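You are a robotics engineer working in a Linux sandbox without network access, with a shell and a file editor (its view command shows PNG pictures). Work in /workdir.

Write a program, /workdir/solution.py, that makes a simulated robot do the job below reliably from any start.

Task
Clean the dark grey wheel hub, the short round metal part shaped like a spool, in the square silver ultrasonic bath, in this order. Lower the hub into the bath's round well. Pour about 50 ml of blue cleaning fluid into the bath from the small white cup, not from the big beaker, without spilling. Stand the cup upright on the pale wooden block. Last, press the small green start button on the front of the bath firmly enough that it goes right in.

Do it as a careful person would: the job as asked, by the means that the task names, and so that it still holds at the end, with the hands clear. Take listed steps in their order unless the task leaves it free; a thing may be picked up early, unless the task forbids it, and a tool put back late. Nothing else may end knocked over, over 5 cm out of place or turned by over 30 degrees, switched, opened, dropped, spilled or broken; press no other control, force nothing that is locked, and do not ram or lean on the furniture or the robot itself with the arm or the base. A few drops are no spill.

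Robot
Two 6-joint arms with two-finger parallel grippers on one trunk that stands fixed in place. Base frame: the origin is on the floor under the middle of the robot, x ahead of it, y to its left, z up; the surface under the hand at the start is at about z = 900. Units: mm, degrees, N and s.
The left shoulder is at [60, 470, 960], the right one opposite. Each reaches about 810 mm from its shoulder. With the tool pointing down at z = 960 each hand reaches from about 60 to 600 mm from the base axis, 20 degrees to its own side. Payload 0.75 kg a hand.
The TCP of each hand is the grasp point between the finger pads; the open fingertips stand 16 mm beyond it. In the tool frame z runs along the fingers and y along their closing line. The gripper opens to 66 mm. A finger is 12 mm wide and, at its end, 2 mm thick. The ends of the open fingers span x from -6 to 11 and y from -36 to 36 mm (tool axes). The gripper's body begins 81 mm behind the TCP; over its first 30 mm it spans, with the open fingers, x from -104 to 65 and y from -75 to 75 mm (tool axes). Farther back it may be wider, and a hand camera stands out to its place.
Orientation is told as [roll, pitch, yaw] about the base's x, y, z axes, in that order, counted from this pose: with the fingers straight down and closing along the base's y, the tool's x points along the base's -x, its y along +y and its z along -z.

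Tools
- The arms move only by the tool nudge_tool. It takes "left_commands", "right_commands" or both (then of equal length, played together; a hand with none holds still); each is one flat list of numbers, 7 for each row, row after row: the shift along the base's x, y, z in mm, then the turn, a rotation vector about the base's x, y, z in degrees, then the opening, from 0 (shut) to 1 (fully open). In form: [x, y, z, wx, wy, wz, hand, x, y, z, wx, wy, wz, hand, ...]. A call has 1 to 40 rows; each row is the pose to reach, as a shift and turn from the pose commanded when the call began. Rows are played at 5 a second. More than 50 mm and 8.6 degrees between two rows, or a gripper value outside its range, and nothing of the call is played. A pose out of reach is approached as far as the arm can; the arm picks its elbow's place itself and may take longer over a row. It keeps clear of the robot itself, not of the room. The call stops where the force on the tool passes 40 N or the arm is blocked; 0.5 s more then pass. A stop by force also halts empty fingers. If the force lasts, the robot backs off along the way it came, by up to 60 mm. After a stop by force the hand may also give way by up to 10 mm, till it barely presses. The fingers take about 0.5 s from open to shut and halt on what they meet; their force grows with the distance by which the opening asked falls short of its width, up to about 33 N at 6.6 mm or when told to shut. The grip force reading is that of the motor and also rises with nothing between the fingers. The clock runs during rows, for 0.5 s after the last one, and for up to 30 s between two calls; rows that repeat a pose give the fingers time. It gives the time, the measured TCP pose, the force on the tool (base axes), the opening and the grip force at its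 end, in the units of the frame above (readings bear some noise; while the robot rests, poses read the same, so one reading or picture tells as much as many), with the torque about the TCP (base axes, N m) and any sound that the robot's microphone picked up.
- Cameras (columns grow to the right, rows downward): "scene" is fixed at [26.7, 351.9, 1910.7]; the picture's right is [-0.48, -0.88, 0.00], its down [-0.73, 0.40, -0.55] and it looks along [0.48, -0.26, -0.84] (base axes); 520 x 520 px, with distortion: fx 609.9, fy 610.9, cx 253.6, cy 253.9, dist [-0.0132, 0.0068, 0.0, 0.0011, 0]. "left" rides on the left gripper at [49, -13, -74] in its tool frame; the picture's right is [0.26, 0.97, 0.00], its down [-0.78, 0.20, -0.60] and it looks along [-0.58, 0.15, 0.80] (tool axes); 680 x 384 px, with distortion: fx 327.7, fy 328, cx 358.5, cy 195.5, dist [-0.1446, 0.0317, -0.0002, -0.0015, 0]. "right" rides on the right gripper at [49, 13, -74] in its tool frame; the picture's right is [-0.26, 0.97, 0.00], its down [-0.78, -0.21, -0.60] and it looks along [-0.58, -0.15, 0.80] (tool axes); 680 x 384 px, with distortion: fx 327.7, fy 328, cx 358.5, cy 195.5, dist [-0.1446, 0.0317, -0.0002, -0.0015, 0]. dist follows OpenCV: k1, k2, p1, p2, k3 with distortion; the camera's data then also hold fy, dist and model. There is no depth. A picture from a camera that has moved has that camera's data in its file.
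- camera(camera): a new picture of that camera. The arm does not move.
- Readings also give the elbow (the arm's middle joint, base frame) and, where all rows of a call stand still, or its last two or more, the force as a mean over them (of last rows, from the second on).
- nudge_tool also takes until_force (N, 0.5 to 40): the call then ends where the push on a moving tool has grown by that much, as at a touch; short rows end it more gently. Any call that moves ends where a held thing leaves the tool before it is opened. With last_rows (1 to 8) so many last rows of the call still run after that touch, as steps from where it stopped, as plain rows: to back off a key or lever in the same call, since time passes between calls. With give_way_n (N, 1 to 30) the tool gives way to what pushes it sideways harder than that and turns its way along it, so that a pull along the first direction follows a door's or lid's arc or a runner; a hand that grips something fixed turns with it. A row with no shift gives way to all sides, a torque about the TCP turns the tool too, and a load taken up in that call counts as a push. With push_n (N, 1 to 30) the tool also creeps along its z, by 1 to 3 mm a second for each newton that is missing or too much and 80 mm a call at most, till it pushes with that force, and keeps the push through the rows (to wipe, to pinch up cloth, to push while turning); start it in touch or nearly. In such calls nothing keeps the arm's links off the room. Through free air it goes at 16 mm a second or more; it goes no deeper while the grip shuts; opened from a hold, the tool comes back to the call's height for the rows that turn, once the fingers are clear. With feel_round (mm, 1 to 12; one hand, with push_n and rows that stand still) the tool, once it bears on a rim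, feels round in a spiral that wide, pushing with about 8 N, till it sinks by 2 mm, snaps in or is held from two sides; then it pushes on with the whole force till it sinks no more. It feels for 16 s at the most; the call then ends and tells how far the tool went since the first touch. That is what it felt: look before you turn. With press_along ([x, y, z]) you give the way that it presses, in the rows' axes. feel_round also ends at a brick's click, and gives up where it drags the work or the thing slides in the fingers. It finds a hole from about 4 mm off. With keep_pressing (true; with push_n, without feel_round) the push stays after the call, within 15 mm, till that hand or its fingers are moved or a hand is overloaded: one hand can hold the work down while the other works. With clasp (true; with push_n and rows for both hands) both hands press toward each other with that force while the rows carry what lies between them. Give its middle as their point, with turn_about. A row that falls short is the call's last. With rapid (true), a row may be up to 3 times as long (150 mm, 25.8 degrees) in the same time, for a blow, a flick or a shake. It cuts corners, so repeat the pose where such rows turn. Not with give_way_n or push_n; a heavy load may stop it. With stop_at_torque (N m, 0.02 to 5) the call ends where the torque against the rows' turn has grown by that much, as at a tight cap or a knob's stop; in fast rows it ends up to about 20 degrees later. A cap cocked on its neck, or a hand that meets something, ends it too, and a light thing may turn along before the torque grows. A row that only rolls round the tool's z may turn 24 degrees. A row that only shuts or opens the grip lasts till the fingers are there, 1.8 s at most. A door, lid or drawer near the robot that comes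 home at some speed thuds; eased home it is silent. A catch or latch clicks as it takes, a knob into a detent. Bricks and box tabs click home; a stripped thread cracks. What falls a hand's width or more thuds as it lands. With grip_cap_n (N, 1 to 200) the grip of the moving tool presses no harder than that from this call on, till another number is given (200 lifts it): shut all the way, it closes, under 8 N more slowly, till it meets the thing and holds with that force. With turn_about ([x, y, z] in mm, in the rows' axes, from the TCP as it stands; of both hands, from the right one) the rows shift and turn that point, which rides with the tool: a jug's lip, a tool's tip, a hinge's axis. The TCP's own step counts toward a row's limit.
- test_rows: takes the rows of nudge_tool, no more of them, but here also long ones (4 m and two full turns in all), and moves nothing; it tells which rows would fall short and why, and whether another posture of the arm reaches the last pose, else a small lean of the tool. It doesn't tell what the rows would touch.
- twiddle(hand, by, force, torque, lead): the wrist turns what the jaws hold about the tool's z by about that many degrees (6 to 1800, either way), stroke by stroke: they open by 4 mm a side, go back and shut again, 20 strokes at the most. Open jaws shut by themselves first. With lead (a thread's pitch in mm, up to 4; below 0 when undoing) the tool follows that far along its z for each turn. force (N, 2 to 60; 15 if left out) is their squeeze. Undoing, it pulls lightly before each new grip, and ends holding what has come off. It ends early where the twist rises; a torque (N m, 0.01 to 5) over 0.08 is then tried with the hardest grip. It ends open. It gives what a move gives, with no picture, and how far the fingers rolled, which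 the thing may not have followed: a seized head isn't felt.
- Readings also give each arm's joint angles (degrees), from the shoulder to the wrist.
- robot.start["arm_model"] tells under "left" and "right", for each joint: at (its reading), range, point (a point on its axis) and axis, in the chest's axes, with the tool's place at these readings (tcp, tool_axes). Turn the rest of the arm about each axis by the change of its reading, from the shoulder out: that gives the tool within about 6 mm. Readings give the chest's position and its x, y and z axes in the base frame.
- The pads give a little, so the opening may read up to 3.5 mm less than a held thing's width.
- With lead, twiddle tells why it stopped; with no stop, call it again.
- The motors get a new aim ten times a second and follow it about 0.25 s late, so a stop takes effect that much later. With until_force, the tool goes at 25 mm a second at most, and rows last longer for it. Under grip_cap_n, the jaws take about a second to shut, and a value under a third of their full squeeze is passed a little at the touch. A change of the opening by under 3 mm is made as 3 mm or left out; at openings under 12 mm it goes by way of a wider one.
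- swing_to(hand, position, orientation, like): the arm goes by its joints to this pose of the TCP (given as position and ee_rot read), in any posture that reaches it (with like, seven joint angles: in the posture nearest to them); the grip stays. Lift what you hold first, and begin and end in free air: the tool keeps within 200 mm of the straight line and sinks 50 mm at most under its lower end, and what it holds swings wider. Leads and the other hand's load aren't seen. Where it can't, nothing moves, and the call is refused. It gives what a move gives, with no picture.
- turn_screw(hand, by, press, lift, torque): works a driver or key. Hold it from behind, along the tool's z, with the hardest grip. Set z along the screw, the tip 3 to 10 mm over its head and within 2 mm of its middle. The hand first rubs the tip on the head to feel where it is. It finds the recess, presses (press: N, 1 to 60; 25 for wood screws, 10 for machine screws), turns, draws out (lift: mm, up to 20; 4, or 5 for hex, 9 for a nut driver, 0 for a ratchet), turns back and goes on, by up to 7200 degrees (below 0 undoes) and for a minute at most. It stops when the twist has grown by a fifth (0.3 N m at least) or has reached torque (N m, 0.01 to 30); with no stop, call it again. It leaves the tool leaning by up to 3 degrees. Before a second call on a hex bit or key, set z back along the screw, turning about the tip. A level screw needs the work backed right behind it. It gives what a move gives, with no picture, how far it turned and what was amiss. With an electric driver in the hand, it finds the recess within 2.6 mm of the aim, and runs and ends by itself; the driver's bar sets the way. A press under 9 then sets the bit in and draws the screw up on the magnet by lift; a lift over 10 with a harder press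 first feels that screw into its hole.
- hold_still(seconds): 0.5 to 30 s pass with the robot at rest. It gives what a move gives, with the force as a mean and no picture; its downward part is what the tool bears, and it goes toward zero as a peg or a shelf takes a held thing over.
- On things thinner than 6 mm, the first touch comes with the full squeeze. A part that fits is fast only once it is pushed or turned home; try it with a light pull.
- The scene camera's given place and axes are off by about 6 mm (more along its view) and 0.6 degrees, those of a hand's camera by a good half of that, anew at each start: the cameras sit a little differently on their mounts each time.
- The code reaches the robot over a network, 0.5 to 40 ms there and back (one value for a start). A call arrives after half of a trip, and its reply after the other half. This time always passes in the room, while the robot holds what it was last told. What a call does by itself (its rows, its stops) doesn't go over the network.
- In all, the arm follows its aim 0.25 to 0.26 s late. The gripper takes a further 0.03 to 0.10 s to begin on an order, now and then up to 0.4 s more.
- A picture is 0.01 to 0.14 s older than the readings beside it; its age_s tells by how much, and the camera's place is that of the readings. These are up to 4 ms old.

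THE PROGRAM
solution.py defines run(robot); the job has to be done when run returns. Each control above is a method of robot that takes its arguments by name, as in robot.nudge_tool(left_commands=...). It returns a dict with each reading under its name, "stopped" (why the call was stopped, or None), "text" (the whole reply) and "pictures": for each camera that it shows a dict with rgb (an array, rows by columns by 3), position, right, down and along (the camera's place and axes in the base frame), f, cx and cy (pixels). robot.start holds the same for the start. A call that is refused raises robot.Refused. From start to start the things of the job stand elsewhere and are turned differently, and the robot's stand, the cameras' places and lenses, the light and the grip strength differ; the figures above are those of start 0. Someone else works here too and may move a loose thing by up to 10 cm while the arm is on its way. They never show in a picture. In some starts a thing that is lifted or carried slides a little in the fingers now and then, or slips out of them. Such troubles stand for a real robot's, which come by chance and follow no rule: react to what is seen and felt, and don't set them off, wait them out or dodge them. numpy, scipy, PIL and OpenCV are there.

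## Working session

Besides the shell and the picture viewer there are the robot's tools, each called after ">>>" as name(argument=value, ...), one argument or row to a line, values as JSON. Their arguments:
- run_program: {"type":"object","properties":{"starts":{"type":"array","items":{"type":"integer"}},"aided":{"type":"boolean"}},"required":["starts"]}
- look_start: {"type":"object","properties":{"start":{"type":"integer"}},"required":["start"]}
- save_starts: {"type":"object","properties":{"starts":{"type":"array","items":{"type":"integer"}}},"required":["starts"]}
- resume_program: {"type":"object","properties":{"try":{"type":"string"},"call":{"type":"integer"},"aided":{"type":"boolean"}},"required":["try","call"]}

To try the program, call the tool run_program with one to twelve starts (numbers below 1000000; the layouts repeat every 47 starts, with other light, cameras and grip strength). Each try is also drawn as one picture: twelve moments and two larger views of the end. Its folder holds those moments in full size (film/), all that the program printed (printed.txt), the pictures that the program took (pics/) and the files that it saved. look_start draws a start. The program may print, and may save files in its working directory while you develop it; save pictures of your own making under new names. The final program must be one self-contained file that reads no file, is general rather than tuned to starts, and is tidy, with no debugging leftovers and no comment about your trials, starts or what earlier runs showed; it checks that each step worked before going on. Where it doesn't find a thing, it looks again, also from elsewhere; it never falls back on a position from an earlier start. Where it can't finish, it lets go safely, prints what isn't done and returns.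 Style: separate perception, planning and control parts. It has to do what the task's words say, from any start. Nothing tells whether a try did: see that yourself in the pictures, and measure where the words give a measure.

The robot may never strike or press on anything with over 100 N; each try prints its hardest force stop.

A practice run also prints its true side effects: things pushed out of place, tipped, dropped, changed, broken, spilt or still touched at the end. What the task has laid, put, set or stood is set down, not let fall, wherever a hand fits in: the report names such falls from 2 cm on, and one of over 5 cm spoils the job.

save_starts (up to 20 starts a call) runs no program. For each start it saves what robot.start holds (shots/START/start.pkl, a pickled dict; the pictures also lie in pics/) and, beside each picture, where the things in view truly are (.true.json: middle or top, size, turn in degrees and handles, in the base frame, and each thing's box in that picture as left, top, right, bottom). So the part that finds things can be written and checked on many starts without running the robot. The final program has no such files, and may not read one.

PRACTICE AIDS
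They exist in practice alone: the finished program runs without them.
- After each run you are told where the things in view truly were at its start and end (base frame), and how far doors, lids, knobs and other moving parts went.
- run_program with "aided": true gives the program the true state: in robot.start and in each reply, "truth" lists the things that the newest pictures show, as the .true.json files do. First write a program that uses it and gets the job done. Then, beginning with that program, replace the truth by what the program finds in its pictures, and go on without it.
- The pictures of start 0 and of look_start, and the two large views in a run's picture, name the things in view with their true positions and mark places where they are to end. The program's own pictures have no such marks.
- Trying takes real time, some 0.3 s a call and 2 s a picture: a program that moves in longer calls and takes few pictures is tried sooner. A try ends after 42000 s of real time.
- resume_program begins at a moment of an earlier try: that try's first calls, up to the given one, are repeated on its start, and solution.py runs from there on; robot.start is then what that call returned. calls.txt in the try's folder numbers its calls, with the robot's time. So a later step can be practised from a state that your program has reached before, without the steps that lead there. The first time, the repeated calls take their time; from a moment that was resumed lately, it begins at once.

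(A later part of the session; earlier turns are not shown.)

View /workdir/viz/m2.png

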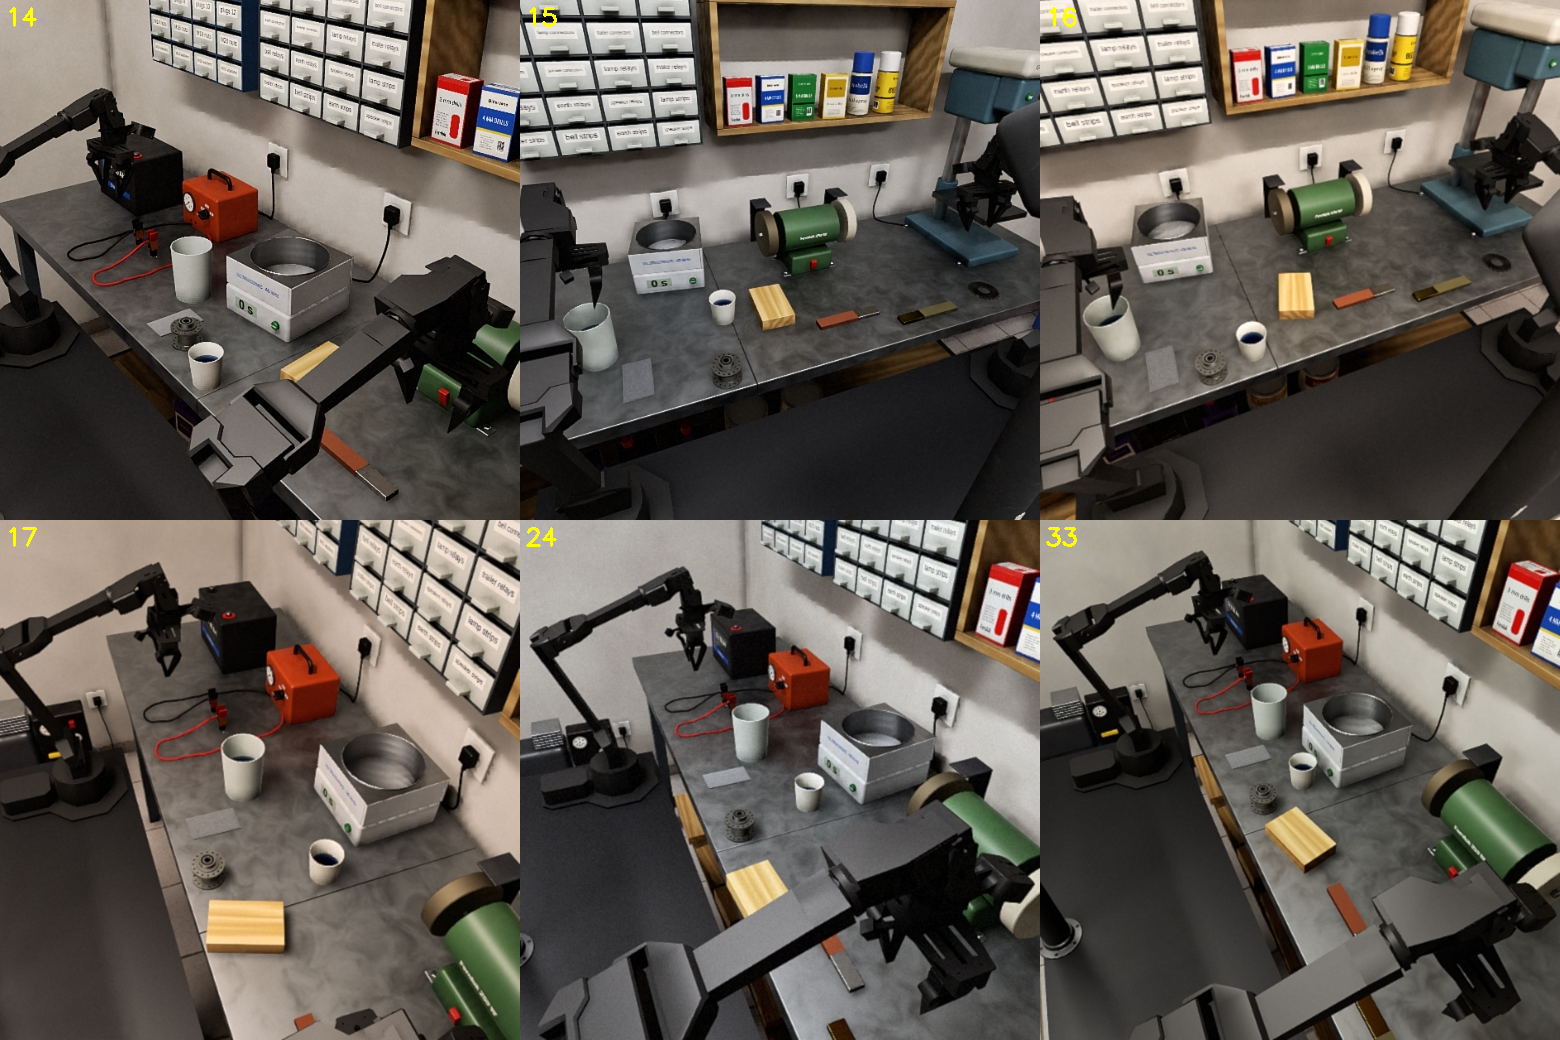

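View /workdir/viz/z.png

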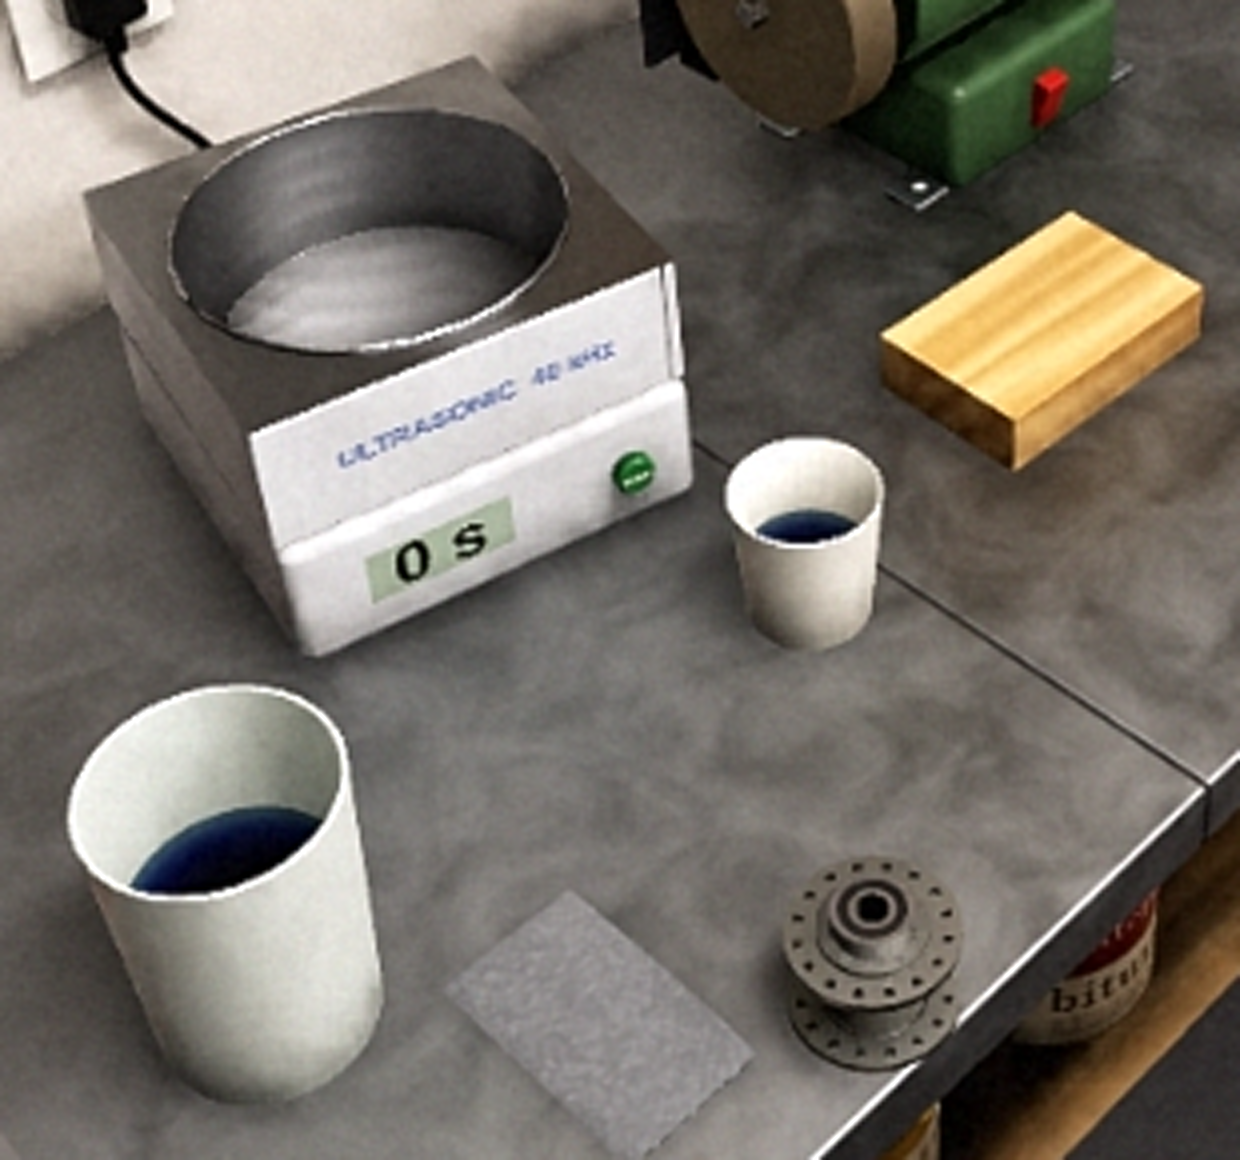

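```bash
cd /workdir; mkdir -p dev; cat > dev/base.py <<'E'
import numpy as np, pickle, math, cv2, time
from scipy.spatial.transform import Rotation as Rot
R0=np.diag([-1.,1.,-1.])
def rv(v): return Rot.from_rotvec(np.asarray(v,float),degrees=True).as_matrix()
def rvec(R): return Rot.from_matrix(R).as_rotvec(degrees=True)
def from_rpy(r): return Rot.from_euler('xyz',r,degrees=True).as_matrix()@R0
def to_rpy(R): return Rot.from_matrix(R@R0.T).as_euler('xyz',degrees=True)
def aim(heading,tilt,roll=0): return rv([0,0,heading])@rv([0,-tilt,0])@R0@rv([0,0,roll])
LOG=[]
class Arm:
    def __init__(s,robot,side):
        s.robot,s.side=robot,side
        s.take(robot.start); s.p,s.R=s.mp.copy(),s.mR.copy(); s.g=s.width/66
    def take(s,r):
        s.r=r; k=s.side
        s.mp=np.array(r[k+'_position']); s.mR=from_rpy(r[k+'_ee_rot']); s.width=r[k+'_width']; s.q=np.array(r[k+'_joint angles']); s.f=np.array(r[k+'_force'])
    def rows(s,poses,**kw):
        for i in range(0,len(poses),40):
            ch=poses[i:i+40]; flat=[]
            for p,R,g in ch: flat+=list(p-s.p)+list(rvec(R@s.R.T))+[g]
            r=s.robot.nudge_tool(**{s.side+'_commands':[float(x) for x in flat]},**kw)
            s.p,s.R,s.g=ch[-1]; s.take(r)
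            LOG.append(('move',s.side,s.p,s.R,s.g,{k:v for k,v in r.items() if k!='pictures'},list(r.get('pictures',{}))))
            if r['stopped']: print('STOP',r['stopped']); break
        return r
    def go(s,p=None,R=None,g=None,v=30,w=6,hold=1,**kw):
        p=s.p if p is None else np.array(p,float); R=s.R if R is None else R; g=s.g if g is None else g
        d=rvec(R@s.R.T); n=max(1,int(math.ceil(max(np.linalg.norm(p-s.p)/v,np.linalg.norm(d)/w))))
        poses=[(s.p+(p-s.p)*t,rv(d*t)@s.R,g) for t in np.arange(1,n+1)/n]
        r=s.rows(poses+[poses[-1]]*hold,**kw)
        print(s.side,'t',r['t'],'cmd',s.p.round(1),'err',(s.mp-s.p).round(1),'rot',rvec(s.mR@s.R.T).round(1),'F',s.f,'w',s.width,r[s.side+'_grasp_force'],'q',s.q)
        return r
def pic(robot,cam,tag=''):
    r=robot.camera(camera=cam); LOG.append(('pic',cam,tag,r)); return r
def truth(r): return {t['name']:t for t in r.get('truth',[])}
def dump(): pickle.dump(LOG,open('log.pkl','wb'))
HUB,BATH,CUP,BLK,BTN='wheel hub with a proud bearing','ultrasonic bath','degreaser cup','pine offcut','ultrasonic bath start button'
SH=np.array([60,470,960.])
def head(p): return math.degrees(math.atan2(p[1]-SH[1],p[0]-SH[0]))
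E
cat > dev/e1.py <<'E'
def run(robot):
    T=truth(robot.start); print(type(robot.start['truth']),list(T))
    L=Arm(robot,'left'); Rr=Arm(robot,'right')
    r=L.go([300,300,1157],aim(-35,0)); print(r['text']); print(r.keys(), r['pictures'].keys())
    hub=np.array(T[HUB]['centre']); cup=np.array(T[CUP]['centre'])
    h=head(hub)
    L.go(hub+[0,0,150],aim(h,0)); pic(robot,'left','hub150')
    L.go(hub+[0,0,70],aim(h,0)); pic(robot,'left','hub70')
    R=aim(h,40); top=hub+[0,0,20]
    L.go(top-R[:,2]*70,R); pic(robot,'left','hub40_70'); pic(robot,'scene','hub40_70')
    L.go(top-R[:,2]*150+[0,0,60],R)
    h=head(cup)
    L.go(cup+[0,0,130],aim(h,0)); pic(robot,'left','cup')
    L.go([400,0,1150],aim(-50,0))
    Rr.go([400,-270,1130],aim(90,50)); pic(robot,'right','grip side')
    L.go([400,0,1150],aim(0,0)); pic(robot,'right','grip side');pic(robot,'scene','grip side')
    L.go([400,0,1150],aim(-90,0)); pic(robot,'right','grip side')
    L.go(g=0,hold=4); pic(robot,'right','grip side'); pic(robot,'left','shut')
    dump()
E
cat dev/base.py dev/e1.py > solution.py
```

```text
(no output)
```

>>> run_program(
  starts=[0],
  aided=true,
)

```text
start 0: the program ran to its end; ended at 25 s after 22 calls; force stops 0; side effects: none; picture: runs/003_start0/film.png
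truly, at the start (base frame, mm): wheel hub with a proud bearing middle [323.0, 132.0, 922.0], turned -153.0 degrees; ultrasonic bath middle [727.0, 265.0, 970.0], turned -111.0 degrees; degreaser cup middle [503.0, 85.0, 935.0], turned 18.0 degrees; pine offcut middle [335.0, -29.0, 917.0], turned 12.0 degrees; ultrasonic bath start button middle [605.0, 242.0, 935.0], slid to -0.0 (shut 0.0, open 4.0); tarnished brass strip middle [329.0, -415.0, 906.0], turned 90.0 degrees; beaker of cleaning fluid middle [468.0, 430.0, 965.0], turned 90.0 degrees; oily rag middle [370.0, 344.0, 902.0], its own corners [[425.0, 317.0, 901.0], [423.0, 317.0, 903.0], [315.0, 319.0, 903.0], [316.0, 319.0, 901.0]], 72% lying open; greasy sprocket middle [360.0, -650.0, 901.0], turned 90.0 degrees; red charger lead middle [451.0, 615.0, 908.0]; red charger clip middle [488.0, 660.0, 946.0], turned 90.0 degrees; rusty steel bar middle [388.0, -200.0, 906.0], turned -90.0 degrees; black charger clip middle [488.0, 740.0, 946.0], turned 90.0 degrees; hub bearing middle [323.0, 132.0, 950.0], slid to 0.0 (shut 0.0, open 9.0); black charger lead middle [451.0, 785.0, 908.0]; car charger dial middle [647.0, 658.0, 975.0], turned to 0.0 degrees (shut 0.0, open 140.0)
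truly, at the end (base frame, mm): wheel hub with a proud bearing middle [323.0, 132.0, 922.0], turned -153.0 degrees; ultrasonic bath middle [727.0, 265.0, 970.0], turned -111.0 degrees; degreaser cup middle [503.0, 85.0, 935.0], turned 18.0 degrees; pine offcut middle [335.0, -29.0, 917.0], turned 12.0 degrees; ultrasonic bath start button middle [605.0, 242.0, 935.0], slid to -0.0 (shut 0.0, open 4.0); hub bearing middle [323.0, 132.0, 950.0], slid to 0.0 (shut 0.0, open 9.0); rusty steel bar middle [388.0, -200.0, 906.0], turned -90.0 degrees; tarnished brass strip middle [329.0, -415.0, 906.0], turned 90.0 degrees; bench polisher switch middle [615.0, -200.0, 934.0], turned to -14.0 degrees (shut -14.0, open 14.0); oily rag middle [370.0, 344.0, 902.0], its own corners [[425.0, 317.0, 901.0], [423.0, 317.0, 903.0], [315.0, 319.0, 903.0], [316.0, 319.0, 901.0]], 72% lying open; wire wheel and mop middle [688.0, -200.0, 1030.0], turned to 0.0 degrees (shut 0.0, open 360.0); beaker of cleaning fluid middle [468.0, 430.0, 965.0], turned 90.0 degrees; ultrasonic bath plug middle [887.0, 200.0, 1080.0], turned -90.0 degrees; speaker strip middle [813.0, 159.0, 1315.0], turned -97.0 degrees
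truly, parts that move: ultrasonic bath start button slides from 0 (shut) to 4 (open) mm: -0 at the start, -0 to -0 on the way, -0 at the end; hub bearing slides from 0 (shut) to 9 (open) mm: 0 at the start, 0 to 0 on the way, 0 at the end; car charger dial turns from 0 (shut) to 140 (open) degrees: 0 at the start, 0 to 0 on the way, 0 at the end; bench polisher switch turns from -14 (shut) to 14 (open) degrees: -14 at the start, -14 to -14 on the way, -14 at the end; wire wheel and mop turns from 0 (shut) to 360 (open) degrees: 0 at the start, 0 to 0 on the way, 0 at the end; speaker strips drawer slides from 0 (shut) to 115 (open) mm: 0 at the start, 0 to 0 on the way, 0 at the end
s: [35.2, -9.8, 0.0, 82.1, 0.1, 108.2, 0.6]
left_elbow: [65.9, 464.9, 1266.0]
right_position: [300.0, -469.5, 1157.8]
right_ee_rot: [0.2, 0.4, -0.1]
right_force: [-1.8, 0.8, -2.0]
right_wrist_torque: [-0.12, 0.06, -0.03]
right_width: 66.0
right_grasp_force: 0.1
right_joint angles: [-0.1, -19.3, 0.0, 90.9, 0.2, 108.8, 0.1]
right_elbow: [17.0, -470.0, 1263.1]
left joints allow a turn about the tool's z of: [170.0, -170.0]
chest position: [0.1, -0.2, 959.6]
chest axes: [[1.0, 0.0, 0.0], [0.0, 1.0, 0.0], [0.0, 0.0, 1.0]]
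dict_keys(['stopped', 'text', 't', 'left_position', 'left_ee_rot', 'left_force', 'left_wrist_torque', 'left_width', 'left_grasp_force', 'left_joint angles', 'left_elbow', 'right_position', 'right_ee_rot', 'right_force', 'right_wrist_torque', 'right_width', 'right_grasp_force', 'right_joint angles', 'right_elbow', "left joints allow a turn about the tool's z of", 'chest position', 'chest axes', 'truth', 'pictures']) dict_keys([])
left t 4.1 cmd [ 323.  132. 1072.] err [-2.3  2.7 -3.7] rot [0.6 0.5 0.5] F [-9.8 14.5 -7.7] w 66.0 0.1 q [52.1 13.8  0.  70.4  0.  96.7  0.5]
left t 5.4 cmd [323. 132. 992.] err [-0.2 -0.4  1.4] rot [-0.2 -0.1  0.4] F [ 2.1 -2.   7.5] w 66.0 0.1 q [52.2 14.1  0.  84.2  0.  81.5  0.4]
left t 7.6 cmd [295.4 167.5 995.6] err [ 0.5  0.9 -7.7] rot [1.1 0.5 0.2] F [ 10.3 -10.1   1.7] w 66.0 0.1 q [ 52.1 -14.3   0.  128.3  -0.6  27.3   0.5]
left t 9.4 cmd [ 263.8  208.1 1116.9] err [  1.   -1.1 -11.6] rot [1.2 0.7 0.3] F [ 1.5 -0.3 -9.1] w 66.0 0.0 q [ 52.5 -28.5   0.  116.7  -0.8  53.3   0.8]
left t 11.8 cmd [ 503.   85. 1065.] err [-41.2  18.3   6.8] rot [-5.1 -4.6 -2.1] F [-4.   2.7  1. ] w 66.0 0.2 q [ 42.1  46.7   0.   13.8   0.9 112.8  -0.8]
left t 12.6 cmd [ 400.    0. 1150.] err [ 58.3 100.2 -87.2] rot [-4.3 -3.1  6.8] F [ 6.3 -5.6  1.9] w 66.0 0.2 q [ 42.6  47.1   0.   14.8   0.8 112.8  -0.3]
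right t 16.7 cmd [ 400. -270. 1130.] err [-0.1 -2.1 -2.6] rot [ 0.   0.7 -0.6] F [-13.   -1.5  -7.3] w 66.0 0.0 q [  7.5  -3.2   0.   94.5  49.8  83.4 -85.3]
left t 19.2 cmd [ 400.    0. 1150.] err [ 57.6 102.6 -97. ] rot [ 0.9 -5.3 -4.3] F [ 15.4 -13.8   6.5] w 66.0 0.1 q [ 44.3  46.5   0.   18.1  -4.5 112.   38. ]
left t 22.6 cmd [ 400.    0. 1150.] err [ 53.9 101.9 -94. ] rot [-5.8  1.6  8. ] F [ 10.9 -10.1   4.1] w 66.0 0.0 q [ 41.1  47.    0.   16.6   5.7 113.4 -38.6]
left t 24.5 cmd [ 400.    0. 1150.] err [ 53.4 102.9 -87.2] rot [-6.2  1.2  7.8] F [-6.6  5.7 -5. ] w 0.0 23.0 q [ 41.1  47.    0.   15.2   5.7 114.2 -38.6]
```

```bash
cd /workdir; ls runs/003_start0 runs/003_start0/pics | head -70; cat runs/003_start0/calls.txt | cut -c1-150 | head -30; python3 -c "
import pickle
L=pickle.load(open('runs/003_start0/log.pkl','rb'))
for e in L:
    if e[0]=='move': print(repr(e[5]['text'][:200].split('t:')[0]), [k for k in e[5] if k not in L[0][5]], e[5]['text'].split('chest axes')[1][50:])
"
```

```text
runs/003_start0:
calls.txt
film
film.png
log.pkl
pics
printed.txt
solution.py

runs/003_start0/pics:
000_left.json
000_left.png
000_right.json
000_right.png
000_scene.json
000_scene.png
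003_left.json
003_left.png
006_left.json
006_left.png
008_left.json
008_left.png
009_scene.json
009_scene.png
012_left.json
012_left.png
016_right.json
016_right.png
018_right.json
018_right.png
019_scene.json
019_scene.png
021_right.json
021_right.png
024_right.json
024_right.png
025_left.json
025_left.png
1 1.9 s nudge_tool
2 4.1 s nudge_tool
3 4.1 s camera
4 5.4 s nudge_tool
5 5.5 s camera
6 7.6 s nudge_tool
7 7.6 s camera
8 7.6 s camera
9 9.4 s nudge_tool
10 11.8 s nudge_tool
11 11.8 s camera
12 12.6 s nudge_tool
13 16.7 s nudge_tool
14 16.7 s camera
15 19.2 s nudge_tool
16 19.2 s camera
17 19.2 s camera
18 22.6 s nudge_tool
19 22.6 s camera
20 24.5 s nudge_tool
21 24.5 s camera
22 24.6 s camera
'' [] 0]]
'' [] 0]]
'' [] 0]]
'' [] 0]]
'' [] 0]]
'' ['left hand out of reach, approached as far as the arm can'] 0]]
'' ['left hand out of reach, approached as far as the arm can'] 0]]
'' ["right joints allow a turn about the tool's z of"] 0]]
'' ['left hand out of reach, approached as far as the arm can'] 0]]
'' ['left hand out of reach, approached as far as the arm can'] 0]]
'' ['left_mean force', 'right_mean force'] 0]]
```

```bash
cd /workdir; cat > dev/mont.py <<'E'
import cv2,sys,numpy as np
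def mont(files,cols,out,scale=1):
    ims=[cv2.imread(f) if isinstance(f,str) else f for f in files]
    H=max(i.shape[0] for i in ims);W=max(i.shape[1] for i in ims)
    ims=[cv2.copyMakeBorder(i,0,H-i.shape[0],0,W-i.shape[1],0) for i in ims]
    while len(ims)%cols: ims.append(ims[0]*0)
    m=np.vstack([np.hstack(ims[i:i+cols]) for i in range(0,len(ims),cols)])
    if scale!=1: m=cv2.resize(m,None,fx=scale,fy=scale,interpolation=cv2.INTER_CUBIC if scale>1 else cv2.INTER_AREA)
    cv2.imwrite(out,m)
if __name__=='__main__':
    d=sys.argv[1]; mont([f'{d}/{n}.png' for n in sys.argv[3:]],int(sys.argv[2]),'/workdir/viz/a.png')
E
python3 dev/mont.py runs/003_start0/pics 2 003_left 006_left 008_left 012_left 018_right 025_left; python3 -c "
import pickle
L=pickle.load(open('runs/003_start0/log.pkl','rb'))
for e in L:
    if e[0]=='move': print(e[5].get('left hand out of reach, approached as far as the arm can'))
"
```

```text
None
None
None
None
None
row 9 (row 9: the arm is stretched; short by 18.0 mm and 3.0 degrees)
row 1 (row 1: the arm is stretched; short by 18.0 mm and 1.0 degrees)
None
row 8 (row 8: joint 3 at its end (1 is at the shoulder); short by 4.0 mm and 6.0 degrees)
row 14 (row 14: the arm is stretched; short by 2.0 mm and 6.0 degrees)
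None
```

View /workdir/viz/a.png

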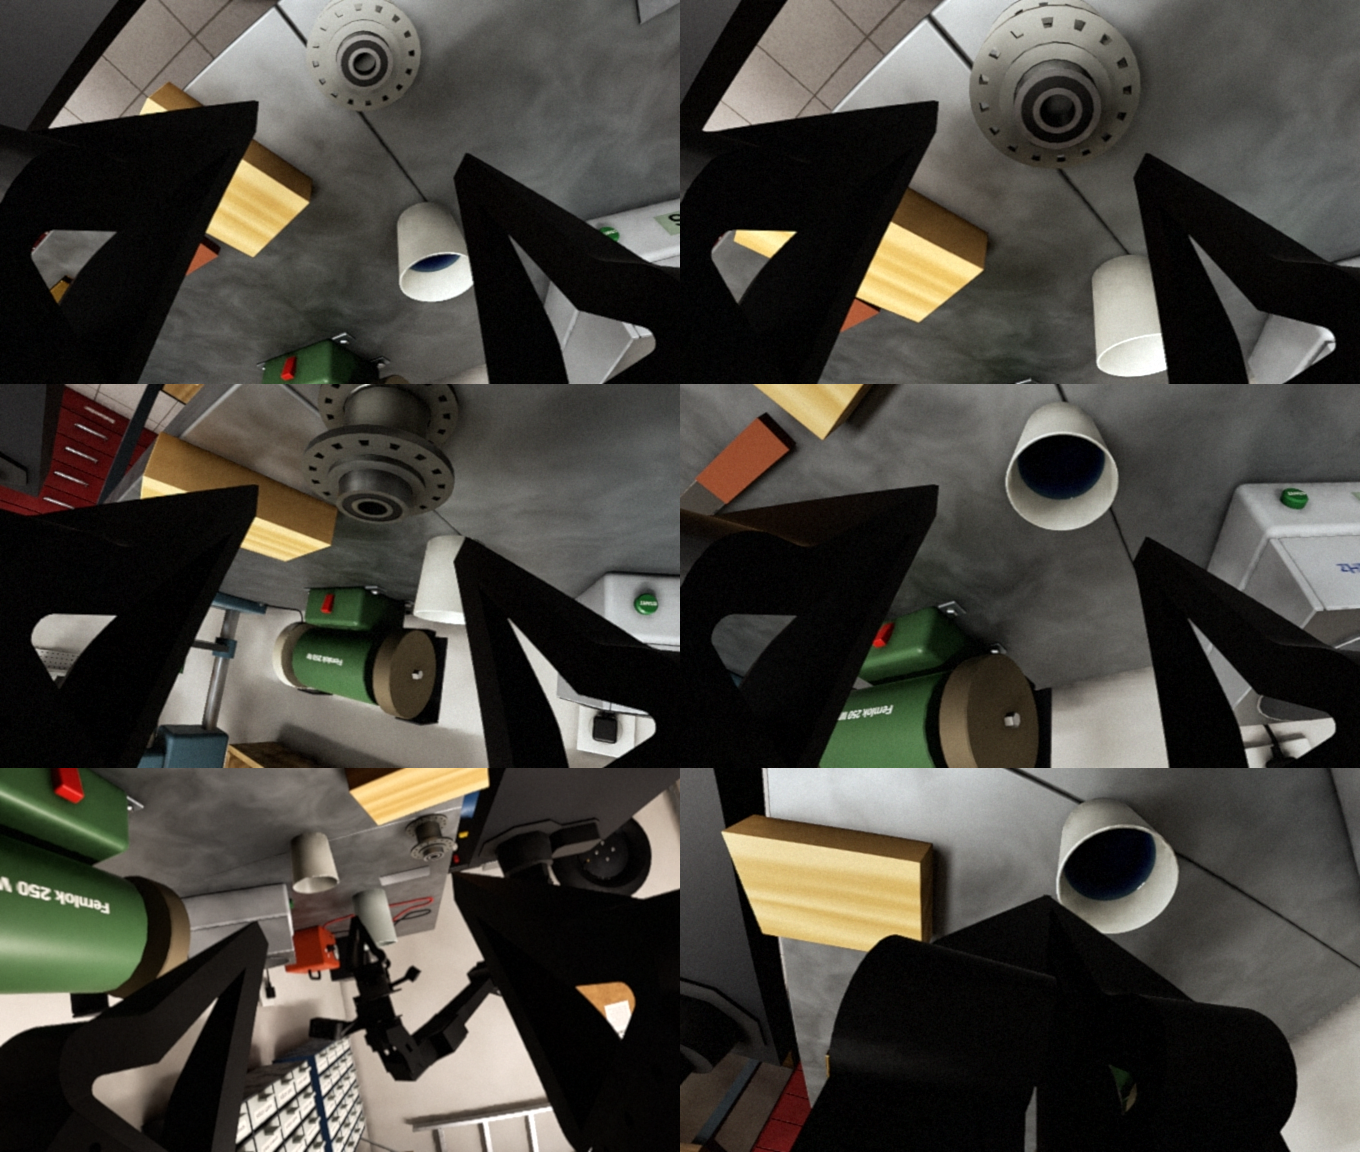

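```bash
cd /workdir; python3 -c "
import cv2,numpy as np,sys
sys.path.insert(0,'dev')
from mont import mont
d='runs/003_start0/pics/'
def z(n,x,y,w,h,s,g=0.7):
    im=cv2.imread(d+n+'.png')[y:y+h,x:x+w]; im=(255*(im/255.)**g).astype('uint8'); return cv2.resize(im,None,fx=s,fy=s,interpolation=cv2.INTER_CUBIC)
mont([z('006_left',280,0,190,180,4),z('008_left',285,0,190,180,4),z('018_right',310,130,190,190,4,0.5),z('009_scene',60,290,253,230,3,0.6)],2,'viz/a.png')
"
```

```text
(no output)
```

View /workdir/viz/a.png

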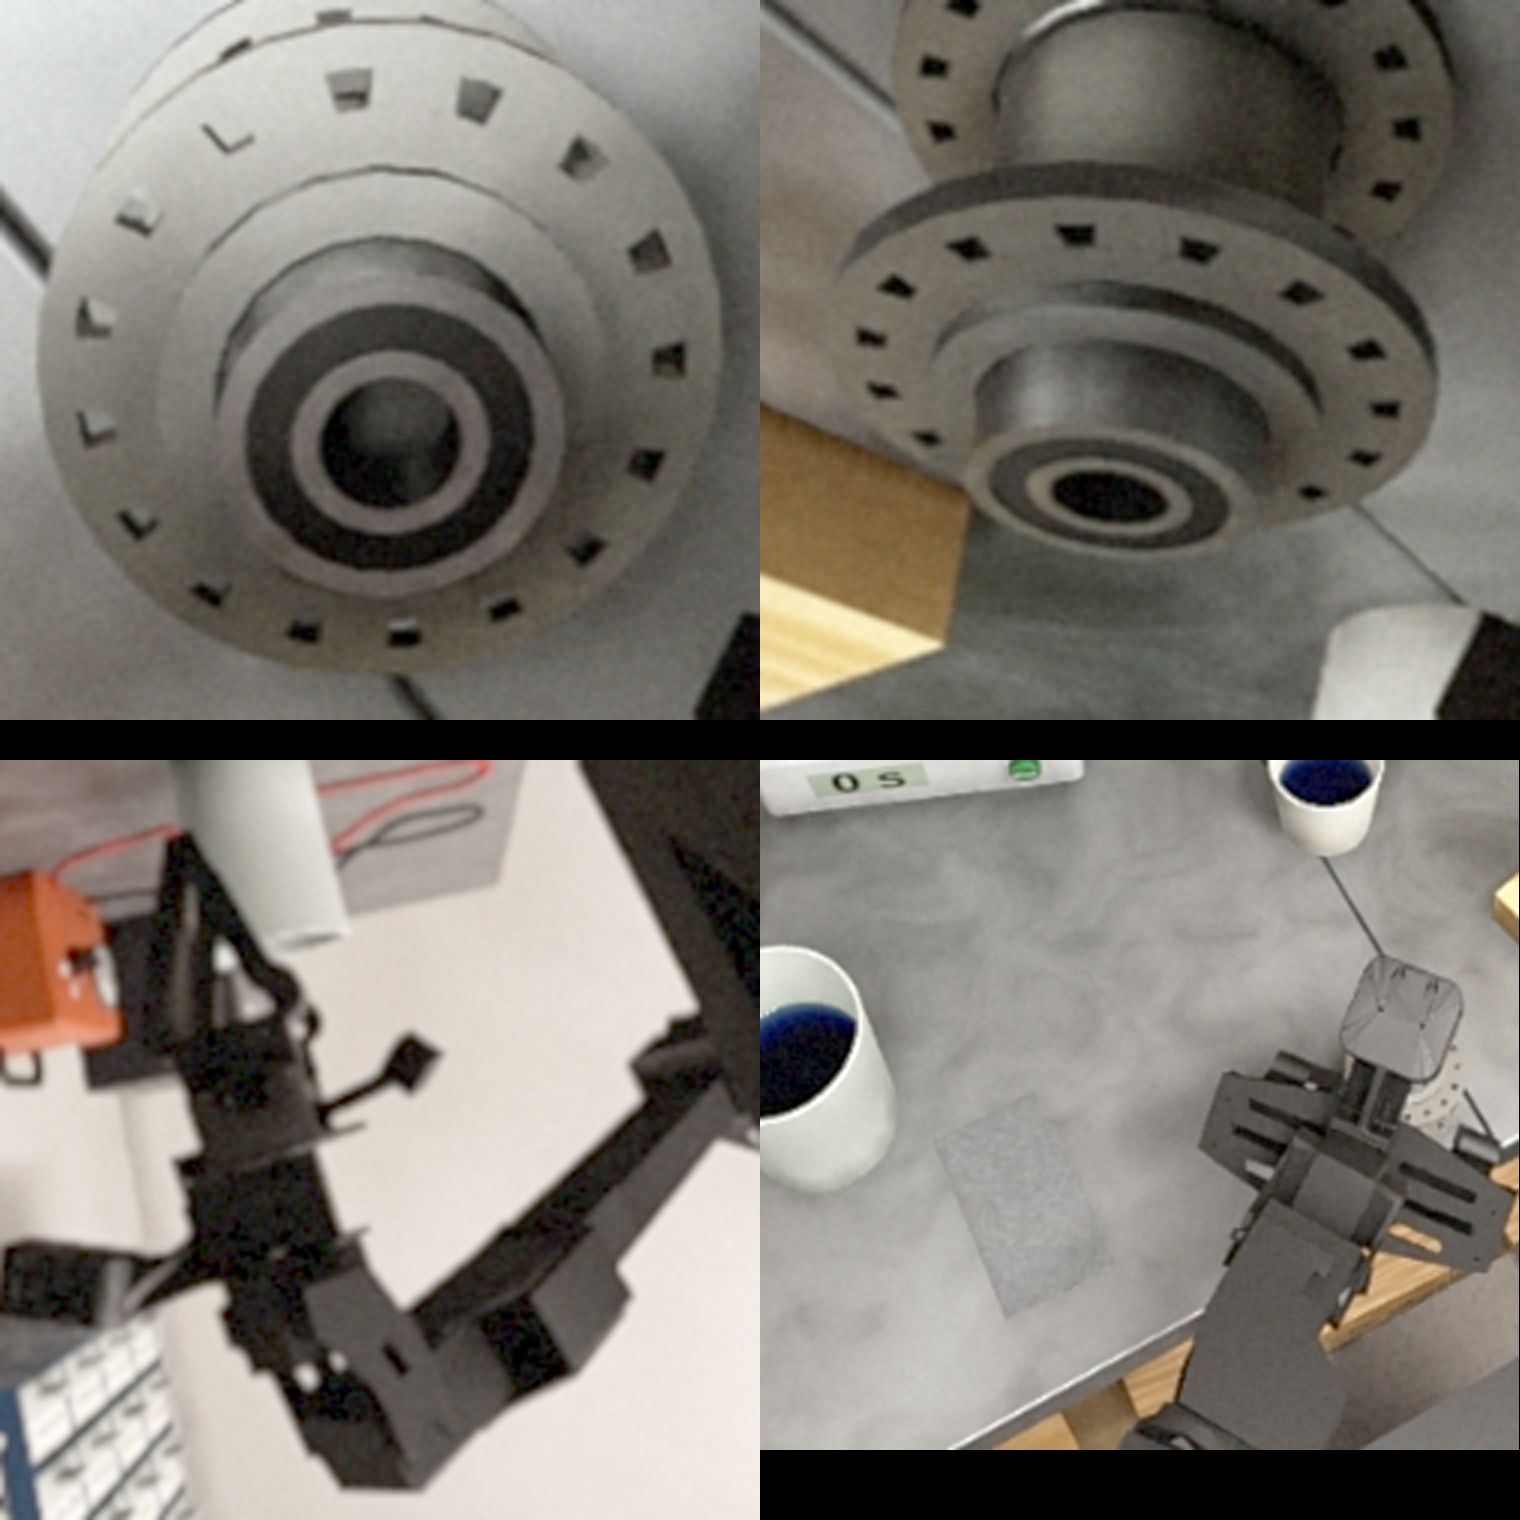

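```bash
cd /workdir; cat > dev/vis.py <<'E'
import numpy as np, cv2, pickle
from scipy.optimize import least_squares
from scipy.ndimage import map_coordinates
from base import *
class View:
    def __init__(s,p):
        s.rgb=np.asarray(p['rgb']); s.pos=np.array(p['position'],float); A=np.array([p['right'],p['down'],p['along']],float)
        U,_,V=np.linalg.svd(A); s.A=U@V
        s.K=np.array([[p['f'],0,p['cx']],[0,p.get('fy',p['f']),p['cy']],[0,0,1.]]); s.d=np.array(p.get('dist',[0]*5),float)
    def proj(s,P):
        c=(np.asarray(P,float)-s.pos)@s.A.T; x,y=c[...,0]/c[...,2],c[...,1]/c[...,2]; r=x*x+y*y; k1,k2,p1,p2,k3=s.d
        g=1+r*(k1+r*(k2+r*k3))
        return np.stack([(x*g+2*p1*x*y+p2*(r+2*x*x))*s.K[0,0]+s.K[0,2],(y*g+p1*(r+2*y*y)+2*p2*x*y)*s.K[1,1]+s.K[1,2]],-1)
    def ray(s,px):
        u=cv2.undistortPointsIter(np.asarray(px,float).reshape(-1,1,2),s.K,s.d,None,None,(3,30,1e-9)).reshape(-1,2)
        d=np.c_[u,np.ones(len(u))]@s.A; return d/np.linalg.norm(d,axis=1)[:,None]
def circ(r,z,n=360,a0=0,a1=360):
    a=np.radians(np.linspace(a0,a1,n)); return np.c_[r*np.cos(a),r*np.sin(a),np.full(n,float(z))]
def pics(run):
    return [(e[1],e[2],e[3]) for e in pickle.load(open(run+'/log.pkl','rb')) if e[0]=='pic']
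E
cat > dev/m1.py <<'E'
from vis import *
P=pics('/workdir/runs/003_start0')
v1=View(P[1][2]['pictures']['left']); v2=View(P[2][2]['pictures']['left'])
def c(pts,ox): return (np.array(pts,float)+0.5)/4-0.5+[ox,0]
f2=lambda p:c([(x-760,y) for x,y in p],285)
obs=[(v1,'fl',c([(38,345),(722,330),(385,22),(390,677),(130,125),(130,565),(640,555),(620,110)],280)),
(v1,'bt',c([(217,435),(567,432),(392,597),(392,272),(268,548),(515,548)],280)),
(v1,'so',c([(245,437),(536,435),(390,303),(392,572)],280)),
(v1,'si',c([(291,443),(492,440),(390,350),(392,535)],280)),
(v1,'bo',c([(320,445),(463,443),(390,376),(392,510)],280)),
(v1,'sh',c([(158,370),(607,360),(385,172),(205,255)],280)),
(v1,'bb',c([(385,237),(260,300),(520,305)],280)),
(v2,'fl',f2([(1130,198),(830,305),(1437,385),(930,222),(1340,262),(1350,503),(900,440)])),
(v2,'bt',f2([(1110,425),(962,470),(1258,515),(1110,562)])),
(v2,'so',f2([(988,478),(1230,508),(1110,438),(1110,549)])),
(v2,'bo',f2([(1052,490),(1166,502),(1110,470),(1110,524)])),
(v2,'sh',f2([(1120,305),(933,365),(1320,410),(1250,343)])),
(v2,'shb',f2([(1130,282),(1270,332),(985,303)])),
(v2,'flb',f2([(1130,160),(1340,228),(920,186)])),
(v2,'bb',f2([(1110,338),(975,390),(1268,425)])),
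(v2,'lf',f2([(890,70),(1453,100),(1400,212),(935,170)])),
(v2,'bar',f2([(1165,12),(1000,90),(1340,120)])),
]
names=['zf','rb','zb','rso','rsi','rbo','rsh','zfb','zlf','rbar']; x0=[42,14,54,11.5,8,6,20,38,5,20]
def circs(d): return dict(fl=(34,d['zf']),bt=(d['rb'],d['zb']),so=(d['rso'],d['zb']),si=(d['rsi'],d['zb']),bo=(d['rbo'],d['zb']),sh=(d['rsh'],45),bb=(d['rb'],45),shb=(d['rsh'],d['zf']),flb=(34,d['zfb']),lf=(34,d['zlf']),bar=(d['rbar'],d['zlf']))
def res(x):
    d=dict(zip(names,x[10:])); C=circs(d); out=[]
    for v,k,px in obs:
        y=x[:5] if v is v1 else x[5:10]
        q=v.proj(circ(*C[k],1440)@rv([y[3],y[4],0]).T+[323,132,900]+y[:3])
        t=np.gradient(q,axis=0); t/=np.linalg.norm(t,axis=1)[:,None]
        i=np.linalg.norm(q[None]-px[:,None],axis=2).argmin(1); e=px-q[i]
        out+=list(e[:,0]*t[i,1]-e[:,1]*t[i,0])
    return np.array(out)
r=least_squares(res,[0]*10+x0,loss='soft_l1',diff_step=None,x_scale=1)
print(r.x[:10].round(1),dict(zip(names,r.x[10:].round(1))),np.abs(r.fun).mean())
for v,y,p in((v1,r.x[:5],P[1]),(v2,r.x[5:10],P[2])):
    R=rv([y[3],y[4],0]); o=np.array([323,132,900]); t=np.array(p[2]['left_position'])
    print('true tcp - read',(R.T@(t-o-y[:3])+o-t).round(1),'rot',rvec(R.T).round(1))
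E
cd dev; python3 m1.py
```

```text
[-1.8  8.   0.1  0.5  2.4  3.4  9.6 -6.6  1.2  1.9] {'zf': np.float64(42.2), 'rb': np.float64(16.1), 'zb': np.float64(54.9), 'rso': np.float64(13.3), 'rsi': np.float64(9.2), 'rbo': np.float64(6.5), 'rsh': np.float64(21.9), 'zfb': np.float64(37.8), 'zlf': np.float64(3.5), 'rbar': np.float64(20.5)} 0.520331745964062Traceback (most recent call last):
  File "/workdir/dev/m1.py", line 38, in <module>
    R=rv([y[3],y[4],0]); o=np.array([323,132,900]); t=np.array(p[2]['left_position'])
                                                               ~~~~^^^^^^^^^^^^^^^^^
KeyError: 'left_position'
```

```bash
cd /workdir; cat > dev/kin.py <<'E'
from base import *
L1,L2,L3,OFF=305.9,300.0,199.7,11.22
def Ry(a): return rv([0,a,0])
def Rz(a): return rv([0,0,a])
def fk(q,sh=SH,sg=1):
    B=Rz(-sg*q[0]); e=sh+B@Ry(q[1]+OFF)@[0,0,L1]; F=B@Ry(q[1]+q[2]); w=e+F@[0,0,L2]
    R=F@Rz(-sg*q[3])@Ry(q[4])@Rz(-sg*q[5])
    return w+R[:,2]*L3,R
def ik(p,R,seed,sh=SH,sg=1):
    w=p-R[:,2]*L3-sh; r=math.hypot(w[0],w[1]); d=np.linalg.norm(w)
    c=(d*d-L1*L1-L2*L2)/(2*L1*L2)
    if abs(c)>1: return None
    b=math.acos(c); a=math.atan2(r,w[2])-math.atan2(L2*math.sin(b),L1+L2*c)
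    h=math.degrees(math.atan2(w[1],w[0])); q1=math.degrees(a)-OFF; q2=math.degrees(b)+OFF
    M=(Rz(h)@Ry(q1+q2)).T@R
    e=Rot.from_matrix(M).as_euler('ZYZ',degrees=True); best=None
    for c in (e,np.array([e[0]+180,-e[1],e[2]+180])):
        q=np.array([-sg*h,q1,q2,-sg*c[0],c[1],-sg*c[2]]); q[[3,5]]=seed[[3,5]]+(q[[3,5]]-seed[[3,5]]+180)%360-180
        if best is None or np.abs(q-seed).sum()<np.abs(best-seed).sum(): best=q
    return best
if __name__=='__main__':
    for e in pickle.load(open('/workdir/runs/003_start0/log.pkl','rb')):
        if e[0]=='move':
            s=e[1]; r=e[5]; q=np.delete(r[s+'_joint angles'],2); sg=1 if s=='left' else -1; sh=np.array([60,470*sg,959.6])
            p,R=fk(q,sh,sg); print(s,(p-r[s+'_position']).round(1),rvec(R@from_rpy(r[s+'_ee_rot']).T).round(1),(ik(p,R,q,sh,sg)-q).round(1))
    for th in (45,55):
      for dl in (-20,20):
        print('tilt',th,'delta',dl)
        for r,z in ((350,960),(450,960),(550,960),(640,960),(450,1120),(550,1120),(660,1120),(700,1000)):
            p=SH+[r,0,z-960]; R=aim(dl,th,180); out=[]
            for seed in ([0,0,90,40,40,150],[0,0,90,-40,40,-150]):
                q=ik(p,R,np.array(seed,float))
                if q is not None and abs(q[5])<180: out.append(q.round())
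            s=''
            if z==1120 and out:
                q=out[0]
                for a in range(5,66,5):
                    q=ik(p,rv([0,0,dl])@rv([-a,0,0])@rv([0,0,-dl])@R,q)
                    if q is None: break
                s=('pour',None if q is None else q.round())
            print(r,z,out[:1],s)
E
cd dev; python3 kin.py
```

```text
left [-0.5  0.  -0.2] [-0.1  0.1 -0.1] [-0. -0.  0. -0.  0. -0.]
left [ 0.2  0.2 -0.9] [ 0.1  0.1 -0. ] [-0.  0.  0.  0. -0.  0.]
left [-0.2 -0.1 -0.3] [-0.   0.  -0.1] [-0.  0.  0.  0.  0.  0.]
left [-0.2  0.4 -0.7] [ 0.   0.1 -0. ] [-0.  0.  0.  0. -0.  0.]
left [-0.1 -0.1 -0.5] [ 0.1  0.  -0. ] [ 0.  0. -0. -0.  0.  0.]
left [-0.4  0.1 -0.3] [ 0.1  0.1 -0.2] [-0. -0.  0.  0. -0. -0.]
left [-0.   0.1 -0.1] [ 0. -0. -0.] [ 0. -0.  0.  0. -0. -0.]
right [-0.1 -0.3 -0.2] [-0.1 -0.1 -0. ] [ 0. -0.  0.  0. -0.  0.]
left [-0.1 -0.2 -0.2] [-0.   0.1 -0.1] [-0.  0. -0.  0.  0.  0.]
left [ 0.2  0.2 -0.5] [ 0.1  0.1 -0.1] [ 0.  0. -0. -0.  0.  0.]
left [-0.2  0.1 -0.7] [ 0.1  0.  -0. ] [ 0.  0. -0. -0.  0.  0.]
tilt 45 delta -20
350 960 [array([-13., -17., 140.,  55.,  28., 104.])] 
450 960 [array([ -9.,   1., 121.,  51.,  26., 111.])] 
550 960 [array([ -7.,  18.,  97.,  40.,  29., 124.])] 
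640 960 [array([ -5.,  34.,  70.,  30.,  38., 137.])] 
450 1120 [array([ -9.,  -7.,  98.,  26.,  51., 142.])] ('pour', array([-25.,   9.,  94.,  74.,  84., 150.]))
550 1120 [array([ -7.,  12.,  74.,  23.,  54., 147.])] ('pour', array([-20.,  28.,  66.,  73.,  82., 161.]))
660 1120 [] 
700 1000 [array([ -5.,  52.,  30.,  21.,  58., 150.])] 
tilt 45 delta 20
350 960 [array([  13.,  -17.,  140.,  -55.,   28., -104.])] 
450 960 [array([   9.,    1.,  121.,  -51.,   26., -111.])] 
550 960 [array([   7.,   18.,   97.,  -40.,   29., -124.])] 
640 960 [array([   5.,   34.,   70.,  -30.,   38., -137.])] 
450 1120 [array([   9.,   -7.,   98.,  -26.,   51., -142.])] ('pour', array([ -15.,  -12.,  119.,   83.,   35., -203.]))
550 1120 [array([   7.,   12.,   74.,  -23.,   54., -147.])] ('pour', array([ -11.,    6.,   98.,   80.,   32., -197.]))
660 1120 [] 
700 1000 [array([   5.,   52.,   30.,  -21.,   58., -150.])] 
tilt 55 delta -20
350 960 [array([-16., -16., 146.,  87.,  29.,  71.])] 
450 960 [array([-11.,   1., 127.,  87.,  25.,  74.])] 
550 960 [array([ -8.,  17., 104.,  73.,  24.,  91.])] 
640 960 [array([ -7.,  32.,  79.,  54.,  27., 114.])] 
450 1120 [array([-11., -11., 107.,  40.,  40., 129.])] ('pour', array([-25.,   4., 103.,  80.,  74., 145.]))
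550 1120 [array([ -8.,   8.,  85.,  36.,  41., 135.])] ('pour', array([-20.,  21.,  79.,  78.,  70., 154.]))
660 1120 [array([ -6.,  33.,  46.,  27.,  52., 147.])] ('pour', array([-16.,  51.,  27.,  71.,  73., 177.]))
700 1000 [array([ -6.,  44.,  51.,  35.,  39., 136.])] 
tilt 55 delta 20
350 960 [array([ 16., -16., 146.,  93., -29., 109.])] 
450 960 [array([ 11.,   1., 127.,  93., -25., 106.])] 
550 960 [array([  8.,  17., 104., 107., -24.,  89.])] 
640 960 [array([   7.,   32.,   79.,  -54.,   27., -114.])] 
450 1120 [array([  11.,  -11.,  107.,  -40.,   40., -129.])] ('pour', array([  -9.,  -15.,  124.,  100.,   21., -217.]))
550 1120 [array([   8.,    8.,   85.,  -36.,   41., -135.])] ('pour', array([  -7.,    3.,  104.,   97.,   19., -213.]))
660 1120 [array([   6.,   33.,   46.,  -27.,   52., -147.])] ('pour', array([  -5.,   24.,   74.,   69.,   18., -184.]))
700 1000 [array([   6.,   44.,   51.,  -35.,   39., -136.])] 
```

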